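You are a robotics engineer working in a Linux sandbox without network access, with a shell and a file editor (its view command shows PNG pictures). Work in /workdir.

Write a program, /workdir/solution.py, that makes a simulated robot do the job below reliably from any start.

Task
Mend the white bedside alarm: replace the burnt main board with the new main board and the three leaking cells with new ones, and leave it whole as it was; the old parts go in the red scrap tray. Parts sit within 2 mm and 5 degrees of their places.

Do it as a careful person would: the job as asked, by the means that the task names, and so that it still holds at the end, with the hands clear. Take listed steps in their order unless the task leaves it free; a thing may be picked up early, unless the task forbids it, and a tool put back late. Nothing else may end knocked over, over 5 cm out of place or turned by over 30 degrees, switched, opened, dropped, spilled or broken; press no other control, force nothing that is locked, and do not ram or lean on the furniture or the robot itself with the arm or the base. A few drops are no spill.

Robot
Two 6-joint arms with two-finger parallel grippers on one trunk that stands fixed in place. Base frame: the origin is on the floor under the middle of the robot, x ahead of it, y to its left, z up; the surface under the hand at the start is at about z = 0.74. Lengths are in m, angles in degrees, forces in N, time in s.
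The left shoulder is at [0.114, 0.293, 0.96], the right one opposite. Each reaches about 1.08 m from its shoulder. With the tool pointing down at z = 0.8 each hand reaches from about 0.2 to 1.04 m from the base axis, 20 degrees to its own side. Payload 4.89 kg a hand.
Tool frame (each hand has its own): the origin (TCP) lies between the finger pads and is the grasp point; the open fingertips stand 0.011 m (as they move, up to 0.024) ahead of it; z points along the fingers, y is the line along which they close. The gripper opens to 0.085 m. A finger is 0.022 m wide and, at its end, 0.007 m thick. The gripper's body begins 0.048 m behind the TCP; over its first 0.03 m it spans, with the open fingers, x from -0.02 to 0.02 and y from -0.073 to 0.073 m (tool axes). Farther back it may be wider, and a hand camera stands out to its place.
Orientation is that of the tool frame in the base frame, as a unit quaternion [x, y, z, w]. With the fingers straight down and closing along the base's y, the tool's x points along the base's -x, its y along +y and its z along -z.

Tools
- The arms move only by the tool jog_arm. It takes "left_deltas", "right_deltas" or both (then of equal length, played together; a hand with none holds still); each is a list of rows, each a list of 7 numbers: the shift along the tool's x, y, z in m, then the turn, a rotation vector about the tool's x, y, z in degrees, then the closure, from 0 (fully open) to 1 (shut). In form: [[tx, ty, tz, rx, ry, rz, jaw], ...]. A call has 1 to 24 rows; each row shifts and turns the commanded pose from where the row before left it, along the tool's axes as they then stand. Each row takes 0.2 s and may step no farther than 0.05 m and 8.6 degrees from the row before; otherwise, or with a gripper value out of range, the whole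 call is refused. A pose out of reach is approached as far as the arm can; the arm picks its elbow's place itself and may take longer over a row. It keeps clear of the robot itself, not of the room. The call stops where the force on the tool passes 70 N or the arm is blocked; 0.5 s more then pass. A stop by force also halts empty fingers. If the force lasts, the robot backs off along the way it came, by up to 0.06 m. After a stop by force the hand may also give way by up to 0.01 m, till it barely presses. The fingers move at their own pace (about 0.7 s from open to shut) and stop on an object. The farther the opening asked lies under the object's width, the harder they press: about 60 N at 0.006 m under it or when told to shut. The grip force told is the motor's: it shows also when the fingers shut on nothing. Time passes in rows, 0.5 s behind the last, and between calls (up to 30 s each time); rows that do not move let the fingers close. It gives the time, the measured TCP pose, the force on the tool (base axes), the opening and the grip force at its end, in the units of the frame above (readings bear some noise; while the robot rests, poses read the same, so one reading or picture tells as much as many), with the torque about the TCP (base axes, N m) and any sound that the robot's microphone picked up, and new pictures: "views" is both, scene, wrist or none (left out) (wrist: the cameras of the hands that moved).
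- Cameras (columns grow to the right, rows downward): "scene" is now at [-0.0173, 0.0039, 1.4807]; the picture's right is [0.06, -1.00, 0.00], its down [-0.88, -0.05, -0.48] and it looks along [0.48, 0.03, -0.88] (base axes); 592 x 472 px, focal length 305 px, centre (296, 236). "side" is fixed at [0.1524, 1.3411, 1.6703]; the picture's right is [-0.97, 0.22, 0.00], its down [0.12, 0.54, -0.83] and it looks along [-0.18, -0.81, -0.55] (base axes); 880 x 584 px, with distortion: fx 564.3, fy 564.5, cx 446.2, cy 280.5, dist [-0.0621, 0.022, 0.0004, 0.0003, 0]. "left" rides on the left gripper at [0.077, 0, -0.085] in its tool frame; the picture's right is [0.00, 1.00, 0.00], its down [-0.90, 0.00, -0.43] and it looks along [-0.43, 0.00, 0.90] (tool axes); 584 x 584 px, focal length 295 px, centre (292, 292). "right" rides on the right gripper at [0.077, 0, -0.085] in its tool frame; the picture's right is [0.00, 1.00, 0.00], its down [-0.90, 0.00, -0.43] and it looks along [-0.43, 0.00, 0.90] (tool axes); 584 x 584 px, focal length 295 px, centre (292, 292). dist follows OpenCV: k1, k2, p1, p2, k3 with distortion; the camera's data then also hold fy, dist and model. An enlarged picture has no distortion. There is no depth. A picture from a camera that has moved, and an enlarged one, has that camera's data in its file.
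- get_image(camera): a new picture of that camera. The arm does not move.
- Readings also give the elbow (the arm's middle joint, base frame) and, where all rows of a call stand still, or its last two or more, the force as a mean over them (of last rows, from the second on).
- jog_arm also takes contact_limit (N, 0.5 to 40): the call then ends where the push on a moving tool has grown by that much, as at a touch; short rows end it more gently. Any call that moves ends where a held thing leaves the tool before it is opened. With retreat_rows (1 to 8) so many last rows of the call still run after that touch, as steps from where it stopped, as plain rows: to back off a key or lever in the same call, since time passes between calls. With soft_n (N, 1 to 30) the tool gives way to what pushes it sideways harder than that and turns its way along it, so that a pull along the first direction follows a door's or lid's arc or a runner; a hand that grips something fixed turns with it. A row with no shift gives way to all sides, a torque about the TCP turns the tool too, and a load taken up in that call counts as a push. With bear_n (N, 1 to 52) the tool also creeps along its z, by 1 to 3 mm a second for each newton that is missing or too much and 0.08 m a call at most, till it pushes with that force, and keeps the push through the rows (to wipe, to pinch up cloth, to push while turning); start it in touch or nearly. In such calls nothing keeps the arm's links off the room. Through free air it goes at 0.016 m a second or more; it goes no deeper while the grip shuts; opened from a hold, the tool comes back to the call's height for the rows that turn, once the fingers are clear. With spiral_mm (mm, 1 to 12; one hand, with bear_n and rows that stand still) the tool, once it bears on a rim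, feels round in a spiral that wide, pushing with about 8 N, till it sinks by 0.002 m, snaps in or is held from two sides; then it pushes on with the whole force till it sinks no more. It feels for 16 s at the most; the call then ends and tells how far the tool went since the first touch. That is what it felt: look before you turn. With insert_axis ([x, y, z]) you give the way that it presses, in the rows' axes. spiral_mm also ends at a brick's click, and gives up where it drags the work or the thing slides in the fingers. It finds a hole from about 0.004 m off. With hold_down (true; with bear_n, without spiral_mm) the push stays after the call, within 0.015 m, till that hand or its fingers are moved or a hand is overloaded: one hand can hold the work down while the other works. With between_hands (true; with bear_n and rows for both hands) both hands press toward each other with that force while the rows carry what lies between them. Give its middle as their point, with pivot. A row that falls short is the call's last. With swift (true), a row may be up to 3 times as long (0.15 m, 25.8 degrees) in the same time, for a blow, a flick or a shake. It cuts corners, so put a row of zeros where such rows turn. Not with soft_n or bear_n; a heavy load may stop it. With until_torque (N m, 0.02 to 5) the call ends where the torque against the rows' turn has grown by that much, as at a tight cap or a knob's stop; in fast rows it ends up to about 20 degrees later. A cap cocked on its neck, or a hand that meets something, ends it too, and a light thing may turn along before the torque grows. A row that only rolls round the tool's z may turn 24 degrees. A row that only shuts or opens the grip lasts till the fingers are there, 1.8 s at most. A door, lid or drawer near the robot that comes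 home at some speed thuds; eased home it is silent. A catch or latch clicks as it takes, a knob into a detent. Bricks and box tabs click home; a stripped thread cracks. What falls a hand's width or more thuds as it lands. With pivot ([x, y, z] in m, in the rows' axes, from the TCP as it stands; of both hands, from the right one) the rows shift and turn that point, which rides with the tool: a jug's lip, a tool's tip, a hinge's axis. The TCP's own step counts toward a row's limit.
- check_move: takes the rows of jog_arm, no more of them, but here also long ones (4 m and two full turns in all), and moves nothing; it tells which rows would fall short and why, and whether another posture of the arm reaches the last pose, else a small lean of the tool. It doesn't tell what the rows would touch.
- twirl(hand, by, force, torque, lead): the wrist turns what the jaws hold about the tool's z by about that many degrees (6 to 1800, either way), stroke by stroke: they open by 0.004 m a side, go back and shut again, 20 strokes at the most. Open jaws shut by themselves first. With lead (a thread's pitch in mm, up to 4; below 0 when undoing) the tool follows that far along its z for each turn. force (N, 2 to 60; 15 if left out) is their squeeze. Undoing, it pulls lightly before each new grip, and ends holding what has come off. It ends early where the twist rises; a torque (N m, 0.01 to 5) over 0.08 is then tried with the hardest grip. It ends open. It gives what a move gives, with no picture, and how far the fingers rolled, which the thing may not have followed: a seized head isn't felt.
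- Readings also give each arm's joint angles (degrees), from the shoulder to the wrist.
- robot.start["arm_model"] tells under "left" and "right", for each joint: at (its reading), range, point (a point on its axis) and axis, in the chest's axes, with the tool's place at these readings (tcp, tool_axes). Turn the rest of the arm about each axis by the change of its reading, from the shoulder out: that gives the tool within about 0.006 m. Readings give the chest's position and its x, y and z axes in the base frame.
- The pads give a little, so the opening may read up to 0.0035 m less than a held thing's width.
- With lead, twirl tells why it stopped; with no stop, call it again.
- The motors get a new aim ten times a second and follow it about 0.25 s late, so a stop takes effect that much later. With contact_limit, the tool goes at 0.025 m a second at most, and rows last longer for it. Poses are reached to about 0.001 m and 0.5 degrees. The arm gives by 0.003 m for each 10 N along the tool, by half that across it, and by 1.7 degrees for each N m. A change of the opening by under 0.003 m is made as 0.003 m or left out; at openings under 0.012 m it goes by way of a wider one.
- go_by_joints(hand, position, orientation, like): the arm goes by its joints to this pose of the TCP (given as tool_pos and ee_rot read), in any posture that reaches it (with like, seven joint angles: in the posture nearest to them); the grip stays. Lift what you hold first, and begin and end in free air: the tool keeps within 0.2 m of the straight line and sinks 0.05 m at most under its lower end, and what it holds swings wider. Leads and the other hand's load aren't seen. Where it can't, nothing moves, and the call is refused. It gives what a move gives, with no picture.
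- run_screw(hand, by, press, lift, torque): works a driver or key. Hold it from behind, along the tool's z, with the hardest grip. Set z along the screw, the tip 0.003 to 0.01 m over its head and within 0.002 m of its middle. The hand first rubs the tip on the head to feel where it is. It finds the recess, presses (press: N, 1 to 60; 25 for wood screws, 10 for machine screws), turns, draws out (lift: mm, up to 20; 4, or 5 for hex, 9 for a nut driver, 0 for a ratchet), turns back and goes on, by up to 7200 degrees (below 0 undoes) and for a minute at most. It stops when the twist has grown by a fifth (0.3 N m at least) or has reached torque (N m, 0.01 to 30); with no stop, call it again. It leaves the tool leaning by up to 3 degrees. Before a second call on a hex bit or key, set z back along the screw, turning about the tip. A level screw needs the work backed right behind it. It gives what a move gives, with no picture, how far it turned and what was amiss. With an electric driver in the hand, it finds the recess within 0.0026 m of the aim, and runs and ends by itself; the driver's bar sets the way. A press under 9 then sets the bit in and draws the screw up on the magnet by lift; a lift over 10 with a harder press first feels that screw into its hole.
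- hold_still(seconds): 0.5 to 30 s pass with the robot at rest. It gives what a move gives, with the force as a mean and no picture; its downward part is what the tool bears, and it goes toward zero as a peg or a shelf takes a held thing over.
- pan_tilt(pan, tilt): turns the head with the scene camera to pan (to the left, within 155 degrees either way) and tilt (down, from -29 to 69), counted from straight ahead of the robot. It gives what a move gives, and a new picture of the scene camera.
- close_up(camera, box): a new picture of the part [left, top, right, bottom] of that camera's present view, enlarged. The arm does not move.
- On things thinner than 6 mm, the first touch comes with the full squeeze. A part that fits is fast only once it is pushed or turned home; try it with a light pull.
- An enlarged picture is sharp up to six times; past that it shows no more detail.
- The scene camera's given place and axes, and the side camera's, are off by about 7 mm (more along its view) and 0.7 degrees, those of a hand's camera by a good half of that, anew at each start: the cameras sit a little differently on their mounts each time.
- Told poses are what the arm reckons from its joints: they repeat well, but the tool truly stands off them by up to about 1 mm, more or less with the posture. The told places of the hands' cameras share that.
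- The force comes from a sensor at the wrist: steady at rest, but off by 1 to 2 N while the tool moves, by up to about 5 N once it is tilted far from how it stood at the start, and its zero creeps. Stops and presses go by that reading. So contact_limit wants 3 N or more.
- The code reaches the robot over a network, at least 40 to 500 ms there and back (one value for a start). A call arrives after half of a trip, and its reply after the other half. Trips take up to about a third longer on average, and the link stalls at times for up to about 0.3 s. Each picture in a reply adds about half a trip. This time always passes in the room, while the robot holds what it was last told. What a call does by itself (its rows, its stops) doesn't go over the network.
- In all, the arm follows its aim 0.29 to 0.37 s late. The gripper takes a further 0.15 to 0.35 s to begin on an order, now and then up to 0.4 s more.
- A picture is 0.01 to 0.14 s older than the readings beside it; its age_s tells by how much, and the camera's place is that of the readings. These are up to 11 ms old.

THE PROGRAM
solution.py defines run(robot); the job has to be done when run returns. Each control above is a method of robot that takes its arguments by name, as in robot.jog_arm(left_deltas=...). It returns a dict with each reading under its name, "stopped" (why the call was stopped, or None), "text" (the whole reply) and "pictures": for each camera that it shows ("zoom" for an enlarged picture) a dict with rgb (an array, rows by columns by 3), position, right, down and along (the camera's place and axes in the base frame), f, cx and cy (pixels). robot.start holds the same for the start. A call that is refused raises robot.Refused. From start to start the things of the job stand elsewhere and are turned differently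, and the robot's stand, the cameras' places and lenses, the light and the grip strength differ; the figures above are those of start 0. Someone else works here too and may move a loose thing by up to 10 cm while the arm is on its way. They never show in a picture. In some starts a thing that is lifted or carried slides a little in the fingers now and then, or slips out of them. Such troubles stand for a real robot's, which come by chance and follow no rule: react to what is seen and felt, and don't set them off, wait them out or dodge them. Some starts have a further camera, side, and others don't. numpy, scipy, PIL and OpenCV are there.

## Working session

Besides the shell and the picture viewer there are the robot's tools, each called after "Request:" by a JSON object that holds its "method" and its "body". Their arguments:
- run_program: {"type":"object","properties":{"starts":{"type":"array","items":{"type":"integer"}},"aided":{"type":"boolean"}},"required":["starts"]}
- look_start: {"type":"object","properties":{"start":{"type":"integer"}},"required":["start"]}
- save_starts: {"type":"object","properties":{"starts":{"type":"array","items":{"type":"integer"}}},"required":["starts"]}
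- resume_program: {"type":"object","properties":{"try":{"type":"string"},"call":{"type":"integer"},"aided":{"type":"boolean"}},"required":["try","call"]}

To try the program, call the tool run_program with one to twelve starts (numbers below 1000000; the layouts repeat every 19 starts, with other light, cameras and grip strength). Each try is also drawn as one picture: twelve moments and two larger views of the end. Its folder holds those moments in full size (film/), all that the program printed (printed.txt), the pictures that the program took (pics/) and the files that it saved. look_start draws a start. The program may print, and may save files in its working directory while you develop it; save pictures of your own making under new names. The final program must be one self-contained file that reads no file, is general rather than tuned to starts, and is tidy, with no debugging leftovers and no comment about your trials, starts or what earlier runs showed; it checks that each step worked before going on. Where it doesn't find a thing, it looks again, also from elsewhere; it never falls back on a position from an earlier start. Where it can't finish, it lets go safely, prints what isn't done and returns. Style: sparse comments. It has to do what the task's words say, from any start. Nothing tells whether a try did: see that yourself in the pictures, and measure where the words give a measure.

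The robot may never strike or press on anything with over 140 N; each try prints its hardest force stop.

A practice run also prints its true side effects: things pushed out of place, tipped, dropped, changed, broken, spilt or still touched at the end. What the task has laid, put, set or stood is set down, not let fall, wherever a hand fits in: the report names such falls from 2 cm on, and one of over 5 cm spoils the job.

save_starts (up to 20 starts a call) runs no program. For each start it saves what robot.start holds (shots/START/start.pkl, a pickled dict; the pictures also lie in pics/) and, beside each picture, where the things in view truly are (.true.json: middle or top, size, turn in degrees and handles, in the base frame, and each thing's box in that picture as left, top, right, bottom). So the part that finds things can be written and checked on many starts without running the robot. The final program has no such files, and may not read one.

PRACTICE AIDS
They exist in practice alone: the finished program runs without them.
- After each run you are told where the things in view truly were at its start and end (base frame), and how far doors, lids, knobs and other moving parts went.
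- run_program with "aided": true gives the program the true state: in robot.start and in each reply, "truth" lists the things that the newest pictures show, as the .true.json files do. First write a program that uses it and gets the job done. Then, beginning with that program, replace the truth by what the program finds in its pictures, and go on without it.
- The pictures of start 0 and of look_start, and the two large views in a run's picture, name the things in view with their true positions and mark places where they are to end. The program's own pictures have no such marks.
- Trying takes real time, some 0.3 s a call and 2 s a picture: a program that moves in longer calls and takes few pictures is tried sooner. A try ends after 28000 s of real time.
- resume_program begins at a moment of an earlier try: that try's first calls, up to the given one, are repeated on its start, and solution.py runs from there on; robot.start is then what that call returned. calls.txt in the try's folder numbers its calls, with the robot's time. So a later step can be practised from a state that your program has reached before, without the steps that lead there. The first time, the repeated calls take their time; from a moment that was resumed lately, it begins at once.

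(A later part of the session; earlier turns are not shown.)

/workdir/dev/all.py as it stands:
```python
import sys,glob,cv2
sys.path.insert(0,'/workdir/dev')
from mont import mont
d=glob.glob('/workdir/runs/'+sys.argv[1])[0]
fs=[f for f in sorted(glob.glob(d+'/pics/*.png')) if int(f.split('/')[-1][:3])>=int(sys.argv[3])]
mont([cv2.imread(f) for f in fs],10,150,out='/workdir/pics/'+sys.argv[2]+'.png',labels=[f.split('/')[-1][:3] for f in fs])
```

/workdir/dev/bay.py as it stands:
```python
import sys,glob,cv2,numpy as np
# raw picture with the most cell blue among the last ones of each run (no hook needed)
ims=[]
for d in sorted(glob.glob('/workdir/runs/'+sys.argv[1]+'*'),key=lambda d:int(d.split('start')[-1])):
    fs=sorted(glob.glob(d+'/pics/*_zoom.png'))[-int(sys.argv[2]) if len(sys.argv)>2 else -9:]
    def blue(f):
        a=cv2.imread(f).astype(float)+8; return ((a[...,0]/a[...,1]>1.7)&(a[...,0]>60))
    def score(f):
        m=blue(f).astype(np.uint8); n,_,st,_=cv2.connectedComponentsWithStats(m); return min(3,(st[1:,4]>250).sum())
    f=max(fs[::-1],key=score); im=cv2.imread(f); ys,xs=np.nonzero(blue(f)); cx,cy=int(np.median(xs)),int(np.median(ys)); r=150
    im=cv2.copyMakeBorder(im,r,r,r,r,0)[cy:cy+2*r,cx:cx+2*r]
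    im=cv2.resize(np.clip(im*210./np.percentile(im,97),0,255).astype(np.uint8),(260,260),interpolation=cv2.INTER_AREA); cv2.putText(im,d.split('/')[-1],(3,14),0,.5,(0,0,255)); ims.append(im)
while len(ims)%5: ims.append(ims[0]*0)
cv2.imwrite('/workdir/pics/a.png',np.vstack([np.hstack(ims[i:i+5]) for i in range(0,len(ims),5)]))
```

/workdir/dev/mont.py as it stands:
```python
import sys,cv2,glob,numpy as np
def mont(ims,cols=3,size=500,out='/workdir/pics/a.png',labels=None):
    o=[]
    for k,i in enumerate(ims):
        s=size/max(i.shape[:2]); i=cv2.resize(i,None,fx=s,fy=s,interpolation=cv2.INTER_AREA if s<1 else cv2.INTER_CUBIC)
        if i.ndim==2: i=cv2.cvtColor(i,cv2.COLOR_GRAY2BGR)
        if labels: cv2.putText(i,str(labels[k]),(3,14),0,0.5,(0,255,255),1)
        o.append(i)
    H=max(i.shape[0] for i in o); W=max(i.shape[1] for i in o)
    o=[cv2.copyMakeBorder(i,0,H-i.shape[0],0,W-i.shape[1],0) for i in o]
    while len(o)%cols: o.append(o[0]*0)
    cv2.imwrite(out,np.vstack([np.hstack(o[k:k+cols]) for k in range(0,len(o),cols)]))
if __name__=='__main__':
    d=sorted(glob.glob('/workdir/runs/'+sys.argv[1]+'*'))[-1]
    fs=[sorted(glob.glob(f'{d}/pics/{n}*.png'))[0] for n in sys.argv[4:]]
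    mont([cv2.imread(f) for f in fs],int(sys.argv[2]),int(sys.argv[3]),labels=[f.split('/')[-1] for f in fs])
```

Request:
{"method": "run_program", "body": {"starts": [344,347,348,349,350,351,352,500001,612345,777001,888123,999001], "aided": false}}

```text
start 344: the program ran to its end; ended at 708 s after 382 calls; force stops 0; side effects: none; picture: runs/072_start344/film.png
truly, at the start (base frame, m): clock front case middle [0.382, 0.146, 0.759], turned -57.0 degrees; new main board middle [0.34, -0.067, 0.764], turned -90.0 degrees; clock back shell middle [0.38, 0.145, 0.775], turned -57.0 degrees; new cell middle [0.463, 0.031, 0.756], turned -76.0 degrees; new cell middle [0.425, -0.019, 0.756], turned -77.0 degrees; new cell middle [0.309, -0.308, 0.745], turned -134.0 degrees; battery bay lid middle [0.388, 0.133, 0.785], turned -57.0 degrees; red scrap tray top [0.49, -0.132, 0.755], turned -90.0 degrees; scrap tray middle [0.49, -0.132, 0.764], turned -90.0 degrees; teal t-shirt middle [0.594, 0.587, 0.776], its own corners (two of the hem, then the upper outer ends) [[0.539, 0.542, 0.741], [0.576, 0.658, 0.741], [0.517, 0.587, 0.744], [0.618, 0.507, 0.741]], the middle of its top edge [0.553, 0.507, 0.762], 14% lying open; leaflet middle [0.798, -0.024, 0.873], turned -89.0 degrees; project board middle [0.415, 0.073, 0.75], turned -90.0 degrees
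truly, at the end (base frame, m): clock front case middle [0.387, 0.15, 0.759], turned -57.0 degrees; new main board middle [0.374, 0.167, 0.767], turned -56.0 degrees; clock back shell middle [0.386, 0.149, 0.775], turned -57.0 degrees; new cell middle [0.393, 0.137, 0.785], turned -57.0 degrees; new cell middle [0.407, 0.117, 0.784], turned -57.0 degrees; battery bay lid middle [0.393, 0.137, 0.785], turned -57.0 degrees; burnt main board middle [0.493, -0.179, 0.76], turned 0.0 degrees; leaking cell middle [0.49, -0.128, 0.76], turned 90.0 degrees; leaking cell middle [0.49, -0.089, 0.76], turned -91.0 degrees; leaking cell middle [0.488, -0.077, 0.76], turned 91.0 degrees; red scrap tray top [0.49, -0.132, 0.755], turned -90.0 degrees; teal t-shirt middle [0.594, 0.587, 0.776], its own corners (two of the hem, then the upper outer ends) [[0.539, 0.542, 0.741], [0.576, 0.658, 0.741], [0.517, 0.587, 0.744], [0.618, 0.507, 0.741]], the middle of its top edge [0.553, 0.507, 0.762], 14% lying open; banana plug middle [0.416, 0.698, 0.746], turned 180.0 degrees; banana plug middle [0.454, 0.698, 0.746], turned 180.0 degrees; banana plug middle [0.374, 0.698, 0.746], turned 180.0 degrees; banana plug middle [0.336, 0.698, 0.746], turned -180.0 degrees
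The clock is mended.

start 347: the program ran to its end; ended at 694 s after 373 calls; force stops 0; side effects: none; picture: runs/072_start347/film.png
truly, at the start (base frame, m): clock front case middle [0.395, 0.15, 0.759], turned -96.0 degrees; new main board middle [0.345, -0.067, 0.764], turned -89.0 degrees; clock back shell middle [0.393, 0.15, 0.775], turned -96.0 degrees; new cell middle [0.288, -0.159, 0.756], turned 100.0 degrees; new cell middle [0.419, 0.017, 0.756], turned 129.0 degrees; new cell middle [0.37, -0.26, 0.745], turned -89.0 degrees; battery bay lid middle [0.391, 0.136, 0.785], turned -96.0 degrees; red scrap tray top [0.496, -0.13, 0.755], turned -89.0 degrees; teal t-shirt middle [0.594, 0.587, 0.776], its own corners (two of the hem, then the upper outer ends) [[0.539, 0.542, 0.741], [0.576, 0.658, 0.741], [0.517, 0.587, 0.744], [0.618, 0.507, 0.741]], the middle of its top edge [0.553, 0.507, 0.762], 14% lying open; scrap tray middle [0.496, -0.13, 0.764], turned -89.0 degrees; leaflet middle [0.754, 0.058, 0.873], turned -85.0 degrees; project board middle [0.417, 0.074, 0.75], turned -89.0 degrees; banana plug middle [0.454, 0.698, 0.746], turned 180.0 degrees; banana plug middle [0.416, 0.698, 0.746], turned 180.0 degrees; banana plug middle [0.374, 0.698, 0.746], turned 180.0 degrees; banana plug middle [0.336, 0.698, 0.746], turned -180.0 degrees
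truly, at the end (base frame, m): clock front case middle [0.399, 0.153, 0.759], turned -97.0 degrees; new main board middle [0.4, 0.175, 0.767], turned -97.0 degrees; clock back shell middle [0.397, 0.153, 0.775], turned -97.0 degrees; new cell middle [0.398, 0.163, 0.784], turned -97.0 degrees; new cell middle [0.392, 0.115, 0.785], turned -97.0 degrees; new cell middle [0.395, 0.139, 0.784], turned 83.0 degrees; battery bay lid middle [0.395, 0.139, 0.785], turned -97.0 degrees; burnt main board middle [0.497, -0.175, 0.76], turned 179.0 degrees; leaking cell middle [0.496, -0.126, 0.76], turned -90.0 degrees; leaking cell middle [0.496, -0.094, 0.76], turned -90.0 degrees; leaking cell middle [0.497, -0.069, 0.76], turned -88.0 degrees; red scrap tray top [0.496, -0.13, 0.755], turned -89.0 degrees; teal t-shirt middle [0.594, 0.587, 0.776], its own corners (two of the hem, then the upper outer ends) [[0.539, 0.542, 0.741], [0.576, 0.658, 0.741], [0.517, 0.587, 0.744], [0.618, 0.507, 0.741]], the middle of its top edge [0.553, 0.507, 0.762], 14% lying open; banana plug middle [0.416, 0.698, 0.746], turned 180.0 degrees; banana plug middle [0.454, 0.698, 0.746], turned 180.0 degrees; banana plug middle [0.374, 0.698, 0.746], turned 180.0 degrees
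The clock is mended.

start 348: the program ran to its end; ended at 686 s after 350 calls; force stops 0; side effects: none; picture: runs/072_start348/film.png
truly, at the start (base frame, m): clock front case middle [0.518, 0.081, 0.759], turned -106.0 degrees; new main board middle [0.355, -0.087, 0.764], turned -91.0 degrees; clock back shell middle [0.517, 0.081, 0.775], turned -106.0 degrees; new cell middle [0.417, 0.065, 0.756], turned -44.0 degrees; new cell middle [0.408, -0.021, 0.756], turned 100.0 degrees; new cell middle [0.28, -0.256, 0.756], turned -40.0 degrees; battery bay lid middle [0.513, 0.068, 0.785], turned -106.0 degrees; red scrap tray top [0.504, -0.155, 0.755], turned -91.0 degrees; scrap tray middle [0.504, -0.155, 0.764], turned -91.0 degrees; teal t-shirt middle [0.594, 0.587, 0.776], its own corners (two of the hem, then the upper outer ends) [[0.539, 0.542, 0.741], [0.576, 0.658, 0.741], [0.517, 0.587, 0.744], [0.618, 0.507, 0.741]], the middle of its top edge [0.553, 0.507, 0.762], 14% lying open; leaflet middle [0.786, 0.125, 0.873], turned -70.0 degrees; project board middle [0.433, 0.051, 0.75], turned -91.0 degrees
truly, at the end (base frame, m): clock front case middle [0.528, 0.084, 0.759], turned -104.0 degrees; new main board middle [0.532, 0.106, 0.767], turned -105.0 degrees; clock back shell middle [0.527, 0.085, 0.775], turned -104.0 degrees; new cell middle [0.529, 0.094, 0.785], turned -104.0 degrees; new cell middle [0.523, 0.071, 0.785], turned -105.0 degrees; new cell middle [0.517, 0.048, 0.784], turned -105.0 degrees; battery bay lid middle [0.523, 0.071, 0.785], turned -104.0 degrees; burnt main board middle [0.505, -0.202, 0.76], turned -180.0 degrees; leaking cell middle [0.505, -0.149, 0.76], turned -92.0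 degrees; leaking cell middle [0.506, -0.125, 0.76], turned -93.0 degrees; leaking cell middle [0.507, -0.098, 0.76], turned -91.0 degrees; red scrap tray top [0.504, -0.155, 0.755], turned -91.0 degrees; teal t-shirt middle [0.594, 0.587, 0.776], its own corners (two of the hem, then the upper outer ends) [[0.539, 0.542, 0.741], [0.576, 0.658, 0.741], [0.517, 0.587, 0.744], [0.618, 0.507, 0.741]], the middle of its top edge [0.553, 0.507, 0.762], 14% lying open; banana plug middle [0.454, 0.698, 0.746], turned 180.0 degrees; scrap tray middle [0.504, -0.155, 0.764], turned -91.0 degrees; banana plug middle [0.416, -0.552, 0.746], turned 0.0 degrees
The clock is mended.

start 349: the program ran to its end; ended at 808 s after 397 calls; force stops 0; side effects: none; picture: runs/072_start349/film.png
truly, at the start (base frame, m): clock front case middle [0.463, 0.172, 0.759], turned -72.0 degrees; new main board middle [0.34, -0.017, 0.764], turned -90.0 degrees; clock back shell middle [0.462, 0.171, 0.775], turned -72.0 degrees; new cell middle [0.245, -0.086, 0.745], turned 1.0 degrees; new cell middle [0.25, -0.037, 0.754], turned 102.0 degrees; new cell middle [0.268, -0.254, 0.745], turned -174.0 degrees; battery bay lid middle [0.466, 0.158, 0.785], turned -72.0 degrees; red scrap tray top [0.496, -0.037, 0.755], turned -86.0 degrees; scrap tray middle [0.496, -0.037, 0.764], turned -86.0 degrees; project board middle [0.415, 0.123, 0.75], turned -90.0 degrees; teal t-shirt middle [0.594, 0.637, 0.776], its own corners (two of the hem, then the upper outer ends) [[0.539, 0.592, 0.741], [0.576, 0.708, 0.741], [0.517, 0.637, 0.744], [0.618, 0.557, 0.741]], the middle of its top edge [0.553, 0.557, 0.762], 14% lying open; leaflet middle [0.791, 0.172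, 0.873], turned -100.0 degrees; banana plug middle [0.454, 0.748, 0.746], turned 180.0 degrees
truly, at the end (base frame, m): clock front case middle [0.466, 0.179, 0.759], turned -71.0 degrees; new main board middle [0.457, 0.199, 0.767], turned -72.0 degrees; clock back shell middle [0.464, 0.178, 0.775], turned -72.0 degrees; new cell middle [0.461, 0.188, 0.785], turned -71.0 degrees; new cell middle [0.476, 0.142, 0.784], turned -71.0 degrees; battery bay lid middle [0.469, 0.165, 0.785], turned -72.0 degrees; burnt main board middle [0.497, -0.083, 0.76], turned 4.0 degrees; leaking cell middle [0.496, -0.029, 0.76], turned 93.0 degrees; leaking cell middle [0.49, 0.007, 0.76], turned -85.0 degrees; leaking cell middle [0.492, 0.022, 0.76], turned 94.0 degrees; red scrap tray top [0.496, -0.037, 0.755], turned -86.0 degrees; teal t-shirt middle [0.594, 0.637, 0.776], its own corners (two of the hem, then the upper outer ends) [[0.539, 0.592, 0.741], [0.576, 0.708, 0.741], [0.517, 0.637, 0.744], [0.618, 0.557, 0.741]], the middle of its top edge [0.553, 0.557, 0.762], 14% lying open; banana plug middle [0.416, 0.748, 0.746], turned 180.0 degrees; banana plug middle [0.454, 0.748, 0.746], turned 180.0 degrees; banana plug middle [0.374, 0.748, 0.746], turned 180.0 degrees; banana plug middle [0.416, -0.502, 0.746], turned 0.0 degrees
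The clock is mended.

start 350: the program ran to its end; ended at 778 s after 363 calls; force stops 0; side effects: none; picture: runs/072_start350/film.png
truly, at the start (base frame, m): clock front case middle [0.414, 0.115, 0.759], turned -67.0 degrees; new main board middle [0.39, -0.067, 0.764], turned -90.0 degrees; clock back shell middle [0.412, 0.114, 0.775], turned -67.0 degrees; new cell middle [0.525, 0.053, 0.756], turned -104.0 degrees; new cell middle [0.529, -0.018, 0.756], turned -97.0 degrees; new cell middle [0.365, -0.291, 0.745], turned -80.0 degrees; battery bay lid middle [0.418, 0.101, 0.785], turned -67.0 degrees; red scrap tray top [0.54, -0.132, 0.755], turned -90.0 degrees; scrap tray middle [0.54, -0.132, 0.764], turned -90.0 degrees; leaflet middle [0.796, -0.017, 0.873], turned -106.0 degrees; teal t-shirt middle [0.644, 0.587, 0.776], its own corners (two of the hem, then the upper outer ends) [[0.589, 0.542, 0.741], [0.626, 0.658, 0.741], [0.567, 0.587, 0.744], [0.668, 0.507, 0.741]], the middle of its top edge [0.603, 0.507, 0.762], 14% lying open; project board middle [0.465, 0.073, 0.75], turned -90.0 degrees
truly, at the end (base frame, m): clock front case middle [0.414, 0.115, 0.759], turned -66.0 degrees; new main board middle [0.404, 0.135, 0.767], turned -66.0 degrees; clock back shell middle [0.413, 0.115, 0.775], turned -66.0 degrees; new cell middle [0.428, 0.08, 0.784], turned -67.0 degrees; new cell middle [0.419, 0.102, 0.784], turned -66.0 degrees; new cell middle [0.409, 0.124, 0.784], turned -66.0 degrees; battery bay lid middle [0.419, 0.102, 0.785], turned -66.0 degrees; burnt main board middle [0.541, -0.18, 0.76], turned 0.0 degrees; leaking cell middle [0.541, -0.132, 0.76], turned 90.0 degrees; leaking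 cell middle [0.541, -0.098, 0.76], turned 90.0 degrees; leaking cell middle [0.54, -0.077, 0.76], turned 90.0 degrees; red scrap tray top [0.54, -0.132, 0.755], turned -90.0 degrees; banana plug middle [0.466, 0.698, 0.746], turned 180.0 degrees; banana plug middle [0.504, 0.698, 0.746], turned 180.0 degrees; teal t-shirt middle [0.644, 0.587, 0.776], its own corners (two of the hem, then the upper outer ends) [[0.589, 0.542, 0.741], [0.626, 0.658, 0.741], [0.567, 0.587, 0.744], [0.668, 0.507, 0.741]], the middle of its top edge [0.603, 0.507, 0.762], 14% lying open; scrap tray middle [0.54, -0.132, 0.764], turned -90.0 degrees
The clock is mended.

start 351: the program ran to its end; ended at 709 s after 364 calls; force stops 0; side effects: none; picture: runs/072_start351/film.png
truly, at the start (base frame, m): clock front case middle [0.376, 0.032, 0.759], turned -111.0 degrees; new main board middle [0.341, -0.132, 0.764], turned -91.0 degrees; clock back shell middle [0.374, 0.033, 0.775], turned -111.0 degrees; new cell middle [0.266, -0.219, 0.756], turned 25.0 degrees; new cell middle [0.249, -0.114, 0.753], turned 97.0 degrees; new cell middle [0.309, -0.294, 0.756], turned 20.0 degrees; battery bay lid middle [0.369, 0.02, 0.785], turned -111.0 degrees; red scrap tray top [0.49, -0.199, 0.755], turned -91.0 degrees; scrap tray middle [0.49, -0.199, 0.764], turned -91.0 degrees; leaflet middle [0.807, 0.135, 0.873], turned -71.0 degrees; project board middle [0.419, 0.007, 0.75], turned -91.0 degrees; teal t-shirt middle [0.594, 0.537, 0.776], its own corners (two of the hem, then the upper outer ends) [[0.539, 0.492, 0.741], [0.576, 0.608, 0.741], [0.517, 0.537, 0.744], [0.618, 0.457, 0.741]], the middle of its top edge [0.553, 0.457, 0.762], 14% lying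 open
truly, at the end (base frame, m): clock front case middle [0.382, 0.035, 0.759], turned -110.0 degrees; new main board middle [0.387, 0.057, 0.767], turned -110.0 degrees; clock back shell middle [0.38, 0.036, 0.775], turned -110.0 degrees; new cell middle [0.375, 0.023, 0.784], turned -110.0 degrees; new cell middle [0.383, 0.045, 0.785], turned -110.0 degrees; battery bay lid middle [0.375, 0.023, 0.785], turned -110.0 degrees; burnt main board middle [0.49, -0.245, 0.76], turned 179.0 degrees; leaking cell middle [0.491, -0.19, 0.76], turned -90.0 degrees; leaking cell middle [0.491, -0.165, 0.76], turned -92.0 degrees; leaking cell middle [0.492, -0.141, 0.76], turned -91.0 degrees; red scrap tray top [0.49, -0.199, 0.755], turned -91.0 degrees; banana plug middle [0.416, 0.648, 0.746], turned 180.0 degrees; banana plug middle [0.454, 0.648, 0.746], turned 180.0 degrees; banana plug middle [0.374, 0.648, 0.746], turned 180.0 degrees; banana plug middle [0.336, 0.648, 0.746], turned -180.0 degrees; scrap tray middle [0.49, -0.199, 0.764], turned -91.0 degrees
The clock is mended.

start 352: the program ran to its end; ended at 671 s after 374 calls; force stops 0; side effects: none; picture: runs/072_start352/film.png
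truly, at the start (base frame, m): clock front case middle [0.503, 0.149, 0.759], turned -122.0 degrees; new main board middle [0.501, 0.022, 0.764], turned -90.0 degrees; clock back shell middle [0.501, 0.15, 0.775], turned -122.0 degrees; new cell middle [0.377, -0.075, 0.745], turned -9.0 degrees; new cell middle [0.456, -0.023, 0.756], turned 179.0 degrees; new cell middle [0.464, -0.141, 0.756], turned 175.0 degrees; battery bay lid middle [0.494, 0.138, 0.785], turned -122.0 degrees; red scrap tray top [0.651, -0.043, 0.755], turned -90.0 degrees; scrap tray middle [0.651, -0.043, 0.764], turned -90.0 degrees; project board middle [0.577, 0.162, 0.75], turned -90.0 degrees; teal t-shirt middle [0.744, 0.687, 0.776], its own corners (two of the hem, then the upper outer ends) [[0.689, 0.642, 0.741], [0.726, 0.758, 0.741], [0.667, 0.687, 0.744], [0.768, 0.607, 0.741]], the middle of its top edge [0.703, 0.607, 0.762], 14% lying open
truly, at the end (base frame, m): clock front case middle [0.509, 0.151, 0.759], turned -122.0 degrees; new main board middle [0.519, 0.17, 0.767], turned -122.0 degrees; clock back shell middle [0.507, 0.152, 0.775], turned -122.0 degrees; new cell middle [0.488, 0.119, 0.784], turned -121.0 degrees; new cell middle [0.513, 0.16, 0.785], turned -122.0 degrees; new cell middle [0.5, 0.14, 0.784], turned -122.0 degrees; battery bay lid middle [0.5, 0.14, 0.785], turned -121.0 degrees; burnt main board middle [0.671, -0.079, 0.76], turned -174.0 degrees; leaking cell middle [0.663, -0.03, 0.76], turned -84.0 degrees; leaking cell middle [0.661, -0.007, 0.76], turned -83.0 degrees; leaking cell middle [0.659, 0.022, 0.76], turned -85.0 degrees; red scrap tray top [0.666, -0.035, 0.755], turned -83.0 degrees; jack plug middle [0.406, -0.453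, 0.746], turned 0.0 degrees; jack plug middle [0.444, -0.453, 0.746], turned 0.0 degrees; banana plug middle [0.486, -0.452, 0.746], turned 0.0 degrees; banana plug middle [0.524, -0.452, 0.746], turned 0.0 degrees
The clock is mended.

start 500001: the program ran to its end; ended at 787 s after 382 calls; force stops 0; side effects: none; picture: runs/072_start500001/film.png
truly, at the start (base frame, m): clock front case middle [0.429, 0.196, 0.759], turned -60.0 degrees; new main board middle [0.39, 0.033, 0.764], turned -90.0 degrees; clock back shell middle [0.427, 0.195, 0.775], turned -60.0 degrees; new cell middle [0.3, -0.118, 0.754], turned 81.0 degrees; new cell middle [0.334, -0.053, 0.756], turned -164.0 degrees; new cell middle [0.41, -0.147, 0.756], turned -140.0 degrees; battery bay lid middle [0.434, 0.183, 0.785], turned -60.0 degrees; red scrap tray top [0.54, -0.032, 0.755], turned -90.0 degrees; scrap tray middle [0.54, -0.032, 0.764], turned -90.0 degrees; teal t-shirt middle [0.643, 0.687, 0.776], its own corners (two of the hem, then the upper outer ends) [[0.588, 0.642, 0.741], [0.626, 0.758, 0.741], [0.567, 0.687, 0.744], [0.668, 0.607, 0.741]], the middle of its top edge [0.603, 0.607, 0.762], 14% lying open; project board middle [0.465, 0.173, 0.75], turned -90.0 degrees; leaflet middle [0.848, 0.131, 0.873], turned -76.0 degrees; banana plug middle [0.504, 0.798, 0.746], turned -180.0 degrees; banana plug middle [0.466, 0.798, 0.746], turned -180.0 degrees
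truly, at the end (base frame, m): clock front case middle [0.435, 0.201, 0.759], turned -59.0 degrees; new main board middle [0.422, 0.219, 0.767], turned -59.0 degrees; clock back shell middle [0.434, 0.2, 0.775], turned -59.0 degrees; new cell middle [0.441, 0.188, 0.785], turned -59.0 degrees; new cell middle [0.429, 0.209, 0.784], turned -60.0 degrees; new cell middle [0.453, 0.167, 0.784], turned -59.0 degrees; battery bay lid middle [0.441, 0.188, 0.785], turned -59.0 degrees; burnt main board middle [0.542, -0.08, 0.76], turned 0.0 degrees; leaking cell middle [0.539, -0.028, 0.76], turned 91.0 degrees; leaking cell middle [0.542, -0.001, 0.76], turned 90.0 degrees; leaking cell middle [0.541, 0.025, 0.76], turned 90.0 degrees; red scrap tray top [0.54, -0.032, 0.755], turned -90.0 degrees; banana plug middle [0.424, -0.451, 0.746], turned 0.0 degrees; banana plug middle [0.386, -0.451, 0.746], turned 0.0 degrees; banana plug middle [0.466, -0.451, 0.746], turned 0.0 degrees; jack plug middle [0.344, -0.452, 0.746], turned 0.0 degrees
The clock is mended.

start 612345: the program ran to its end; ended at 705 s after 329 calls; force stops 0; side effects: none; picture: runs/072_start612345/film.png
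truly, at the start (base frame, m): clock front case middle [0.529, 0.151, 0.759], turned -68.0 degrees; new main board middle [0.372, -0.087, 0.764], turned -88.0 degrees; clock back shell middle [0.527, 0.15, 0.775], turned -68.0 degrees; new cell middle [0.329, -0.164, 0.756], turned 30.0 degrees; new cell middle [0.437, 0.023, 0.756], turned -163.0 degrees; new cell middle [0.318, -0.246, 0.756], turned 134.0 degrees; battery bay lid middle [0.532, 0.137, 0.785], turned -68.0 degrees; red scrap tray top [0.524, -0.148, 0.755], turned -88.0 degrees; teal t-shirt middle [0.594, 0.587, 0.776], its own corners (two of the hem, then the upper outer ends) [[0.539, 0.542, 0.741], [0.576, 0.658, 0.741], [0.517, 0.587, 0.744], [0.618, 0.507, 0.741]], the middle of its top edge [0.553, 0.507, 0.762], 14% lying open; scrap tray middle [0.524, -0.148, 0.764], turned -88.0 degrees; leaflet middle [0.779, 0.107, 0.873], turned -96.0 degrees; banana plug middle [0.454, 0.698, 0.746], turned 180.0 degrees; project board middle [0.443, 0.055, 0.75], turned -88.0 degrees; banana plug middle [0.416, 0.698, 0.746], turned 180.0 degrees; folded grey t-shirt middle [0.664, -0.491, 0.769], turned -89.0 degrees; patch lead middle [0.435, 0.81, 0.742]
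truly, at the end (base frame, m): clock front case middle [0.529, 0.152, 0.759], turned -67.0 degrees; new main board middle [0.519, 0.172, 0.767], turned -67.0 degrees; clock back shell middle [0.528, 0.151, 0.775], turned -67.0 degrees; new cell middle [0.543, 0.116, 0.784], turned -68.0 degrees; new cell middle [0.524, 0.161, 0.785], turned -67.0 degrees; new cell middle [0.533, 0.139, 0.785], turned -67.0 degrees; battery bay lid middle [0.533, 0.139, 0.785], turned -67.0 degrees; burnt main board middle [0.527, -0.195, 0.76], turned 2.0 degrees; leaking cell middle [0.525, -0.152, 0.76], turned -88.0 degrees; leaking cell middle [0.523, -0.099, 0.76], turned -89.0 degrees; leaking cell middle [0.524, -0.089, 0.76], turned 91.0 degrees; red scrap tray top [0.524, -0.148, 0.755], turned -88.0 degrees; teal t-shirt middle [0.594, 0.587, 0.776], its own corners (two of the hem, then the upper outer ends) [[0.539, 0.542, 0.741], [0.576, 0.658, 0.741], [0.517, 0.587, 0.744], [0.618, 0.507, 0.741]], the middle of its top edge [0.553, 0.507, 0.762], 14% lying open; banana plug middle [0.454, 0.698, 0.746], turned 180.0 degrees; banana plug middle [0.294, 0.698, 0.746], turned 180.0 degrees; scrap tray middle [0.524, -0.148, 0.764], turned -88.0 degrees
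The clock is mended.

start 777001: the program ran to its end; ended at 647 s after 354 calls; force stops 0; side effects: none; picture: runs/072_start777001/film.png
truly, at the start (base frame, m): clock front case middle [0.656, 0.208, 0.759], turned -105.0 degrees; new main board middle [0.49, -0.017, 0.764], turned -90.0 degrees; clock back shell middle [0.654, 0.209, 0.775], turned -105.0 degrees; new cell middle [0.543, 0.009, 0.756], turned 35.0 degrees; new cell middle [0.433, 0.029, 0.756], turned -57.0 degrees; new cell middle [0.571, -0.245, 0.745], turned 138.0 degrees; battery bay lid middle [0.65, 0.195, 0.785], turned -105.0 degrees; red scrap tray top [0.64, -0.082, 0.755], turned -90.0 degrees; scrap tray middle [0.64, -0.082, 0.764], turned -90.0 degrees; project board middle [0.565, 0.123, 0.75], turned -90.0 degrees; teal t-shirt middle [0.744, 0.637, 0.776], its own corners (two of the hem, then the upper outer ends) [[0.689, 0.592, 0.741], [0.726, 0.708, 0.741], [0.667, 0.637, 0.744], [0.768, 0.557, 0.741]], the middle of its top edge [0.703, 0.557, 0.762], 14% lying open; banana plug middle [0.524, 0.748, 0.746], turned 180.0 degrees; banana plug middle [0.566, 0.748, 0.746], turned 180.0 degrees; banana plug middle [0.486, 0.748, 0.746], turned -180.0 degrees; banana plug middle [0.604, 0.748, 0.746], turned 180.0 degrees; banana plug middle [0.444, 0.748, 0.746], turned 180.0 degrees
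truly, at the end (base frame, m): clock front case middle [0.663, 0.214, 0.759], turned -103.0 degrees; new main board middle [0.666, 0.235, 0.767], turned -103.0 degrees; clock back shell middle [0.661, 0.214, 0.775], turned -103.0 degrees; new cell middle [0.653, 0.177, 0.784], turned -103.0 degrees; new cell middle [0.658, 0.2, 0.784], turned -103.0 degrees; new cell middle [0.664, 0.224, 0.784], turned -103.0 degrees; battery bay lid middle [0.658, 0.2, 0.785], turned -103.0 degrees; burnt main board middle [0.641, -0.129, 0.76], turned 180.0 degrees; leaking cell middle [0.641, -0.073, 0.76], turned -89.0 degrees; leaking cell middle [0.64, -0.05, 0.76], turned -90.0 degrees; leaking cell middle [0.641, -0.021, 0.76], turned -89.0 degrees; red scrap tray top [0.64, -0.082, 0.755], turned -90.0 degrees; banana plug middle [0.406, 0.748, 0.746], turned -180.0 degrees; jack plug middle [0.406, -0.503, 0.746], turned 0.0 degrees; banana plug middle [0.444, 0.748, 0.746], turned 180.0 degrees; jack plug middle [0.444, -0.503, 0.746], turned 0.0 degrees
The clock is mended.

start 888123: the program ran to its end; ended at 745 s after 360 calls; force stops 0; side effects: none; picture: runs/072_start888123/film.png
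truly, at the start (base frame, m): clock front case middle [0.518, 0.081, 0.759], turned -106.0 degrees; new main board middle [0.355, -0.087, 0.764], turned -91.0 degrees; clock back shell middle [0.517, 0.081, 0.775], turned -106.0 degrees; new cell middle [0.417, 0.065, 0.756], turned -44.0 degrees; new cell middle [0.408, -0.021, 0.756], turned 100.0 degrees; new cell middle [0.28, -0.256, 0.756], turned -40.0 degrees; battery bay lid middle [0.513, 0.068, 0.785], turned -106.0 degrees; red scrap tray top [0.504, -0.155, 0.755], turned -91.0 degrees; teal t-shirt middle [0.594, 0.587, 0.776], its own corners (two of the hem, then the upper outer ends) [[0.539, 0.542, 0.741], [0.576, 0.658, 0.741], [0.517, 0.587, 0.744], [0.618, 0.507, 0.741]], the middle of its top edge [0.553, 0.507, 0.762], 14% lying open; scrap tray middle [0.504, -0.155, 0.764], turned -91.0 degrees; leaflet middle [0.786, 0.125, 0.873], turned -70.0 degrees; folded grey t-shirt middle [0.664, -0.491, 0.769], turned -89.0 degrees; project board middle [0.433, 0.051, 0.75], turned -91.0 degrees; folded grey t-shirt middle [0.681, -0.486, 0.749], turned -91.0 degrees
truly, at the end (base frame, m): clock front case middle [0.522, 0.083, 0.759], turned -105.0 degrees; new main board middle [0.526, 0.105, 0.767], turned -105.0 degrees; clock back shell middle [0.521, 0.084, 0.775], turned -105.0 degrees; new cell middle [0.523, 0.093, 0.784], turned -105.0 degrees; new cell middle [0.517, 0.07, 0.785], turned -105.0 degrees; new cell middle [0.511, 0.047, 0.785], turned -105.0 degrees; battery bay lid middle [0.517, 0.07, 0.785], turned -105.0 degrees; burnt main board middle [0.504, -0.108, 0.76], turned 179.0 degrees; leaking cell middle [0.505, -0.158, 0.76], turned -90.0 degrees; leaking cell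 middle [0.504, -0.184, 0.76], turned -91.0 degrees; leaking cell middle [0.503, -0.21, 0.76], turned -92.0 degrees; red scrap tray top [0.504, -0.155, 0.755], turned -91.0 degrees; teal t-shirt middle [0.594, 0.587, 0.776], its own corners (two of the hem, then the upper outer ends) [[0.539, 0.542, 0.741], [0.576, 0.658, 0.741], [0.517, 0.587, 0.744], [0.618, 0.507, 0.741]], the middle of its top edge [0.553, 0.507, 0.762], 14% lying open; banana plug middle [0.416, 0.698, 0.746], turned 180.0 degrees; banana plug middle [0.454, 0.698, 0.746], turned 180.0 degrees; banana plug middle [0.374, 0.698, 0.746], turned 180.0 degrees
The clock is mended.

start 999001: the program ran to its end; ended at 821 s after 378 calls; force stops 0; side effects: none; picture: runs/072_start999001/film.png
truly, at the start (base frame, m): clock front case middle [0.393, 0.173, 0.759], turned -79.0 degrees; new main board middle [0.34, 0.033, 0.764], turned -90.0 degrees; clock back shell middle [0.391, 0.173, 0.775], turned -79.0 degrees; new cell middle [0.391, 0.005, 0.756], turned -144.0 degrees; new cell middle [0.265, -0.076, 0.756], turned 31.0 degrees; new cell middle [0.348, -0.213, 0.745], turned 40.0 degrees; battery bay lid middle [0.394, 0.159, 0.785], turned -79.0 degrees; red scrap tray top [0.49, -0.032, 0.755], turned -90.0 degrees; teal t-shirt middle [0.594, 0.687, 0.776], its own corners (two of the hem, then the upper outer ends) [[0.539, 0.642, 0.741], [0.576, 0.758, 0.741], [0.517, 0.687, 0.744], [0.618, 0.607, 0.741]], the middle of its top edge [0.553, 0.607, 0.762], 14% lying open; scrap tray middle [0.49, -0.032, 0.764], turned -90.0 degrees; leaflet middle [0.765, 0.066, 0.873], turned -82.0 degrees; banana plug middle [0.454, 0.798, 0.746], turned 180.0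 degrees; banana plug middle [0.416, 0.798, 0.746], turned 180.0 degrees; banana plug middle [0.374, 0.798, 0.746], turned 180.0 degrees; project board middle [0.415, 0.173, 0.75], turned -90.0 degrees
truly, at the end (base frame, m): clock front case middle [0.398, 0.178, 0.759], turned -77.0 degrees; new main board middle [0.391, 0.199, 0.767], turned -78.0 degrees; clock back shell middle [0.396, 0.178, 0.775], turned -78.0 degrees; new cell middle [0.394, 0.188, 0.784], turned -77.0 degrees; new cell middle [0.399, 0.164, 0.784], turned -78.0 degrees; new cell middle [0.404, 0.141, 0.784], turned -78.0 degrees; battery bay lid middle [0.399, 0.164, 0.785], turned -78.0 degrees; burnt main board middle [0.487, -0.08, 0.76], turned 0.0 degrees; leaking cell middle [0.491, -0.031, 0.76], turned 90.0 degrees; leaking cell middle [0.491, 0.003, 0.76], turned 90.0 degrees; leaking cell middle [0.491, 0.025, 0.76], turned 89.0 degrees; red scrap tray top [0.49, -0.032, 0.755], turned -90.0 degrees; banana plug middle [0.416, -0.452, 0.746], turned 0.0 degrees; banana plug middle [0.454, -0.452, 0.746], turned 0.0 degrees; banana plug middle [0.374, -0.452, 0.746], turned 0.0 degrees; banana plug middle [0.336, -0.452, 0.746], turned 0.0 degrees
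The clock is mended.
```

```bash
cd /workdir/dev && python3 bay.py 072; cd .. && grep -c "hold_still" runs/072_start*/calls.txt; cat runs/072_start*/printed.txt | sort | uniq -c; python3 dev/all.py 072_start352 b 0
```

```text
runs/072_start344/calls.txt:0
runs/072_start347/calls.txt:0
runs/072_start348/calls.txt:0
runs/072_start349/calls.txt:0
runs/072_start350/calls.txt:0
runs/072_start351/calls.txt:0
runs/072_start352/calls.txt:0
runs/072_start500001/calls.txt:0
runs/072_start612345/calls.txt:0
runs/072_start777001/calls.txt:0
runs/072_start888123/calls.txt:0
runs/072_start999001/calls.txt:0
     12 The clock is mended.
```

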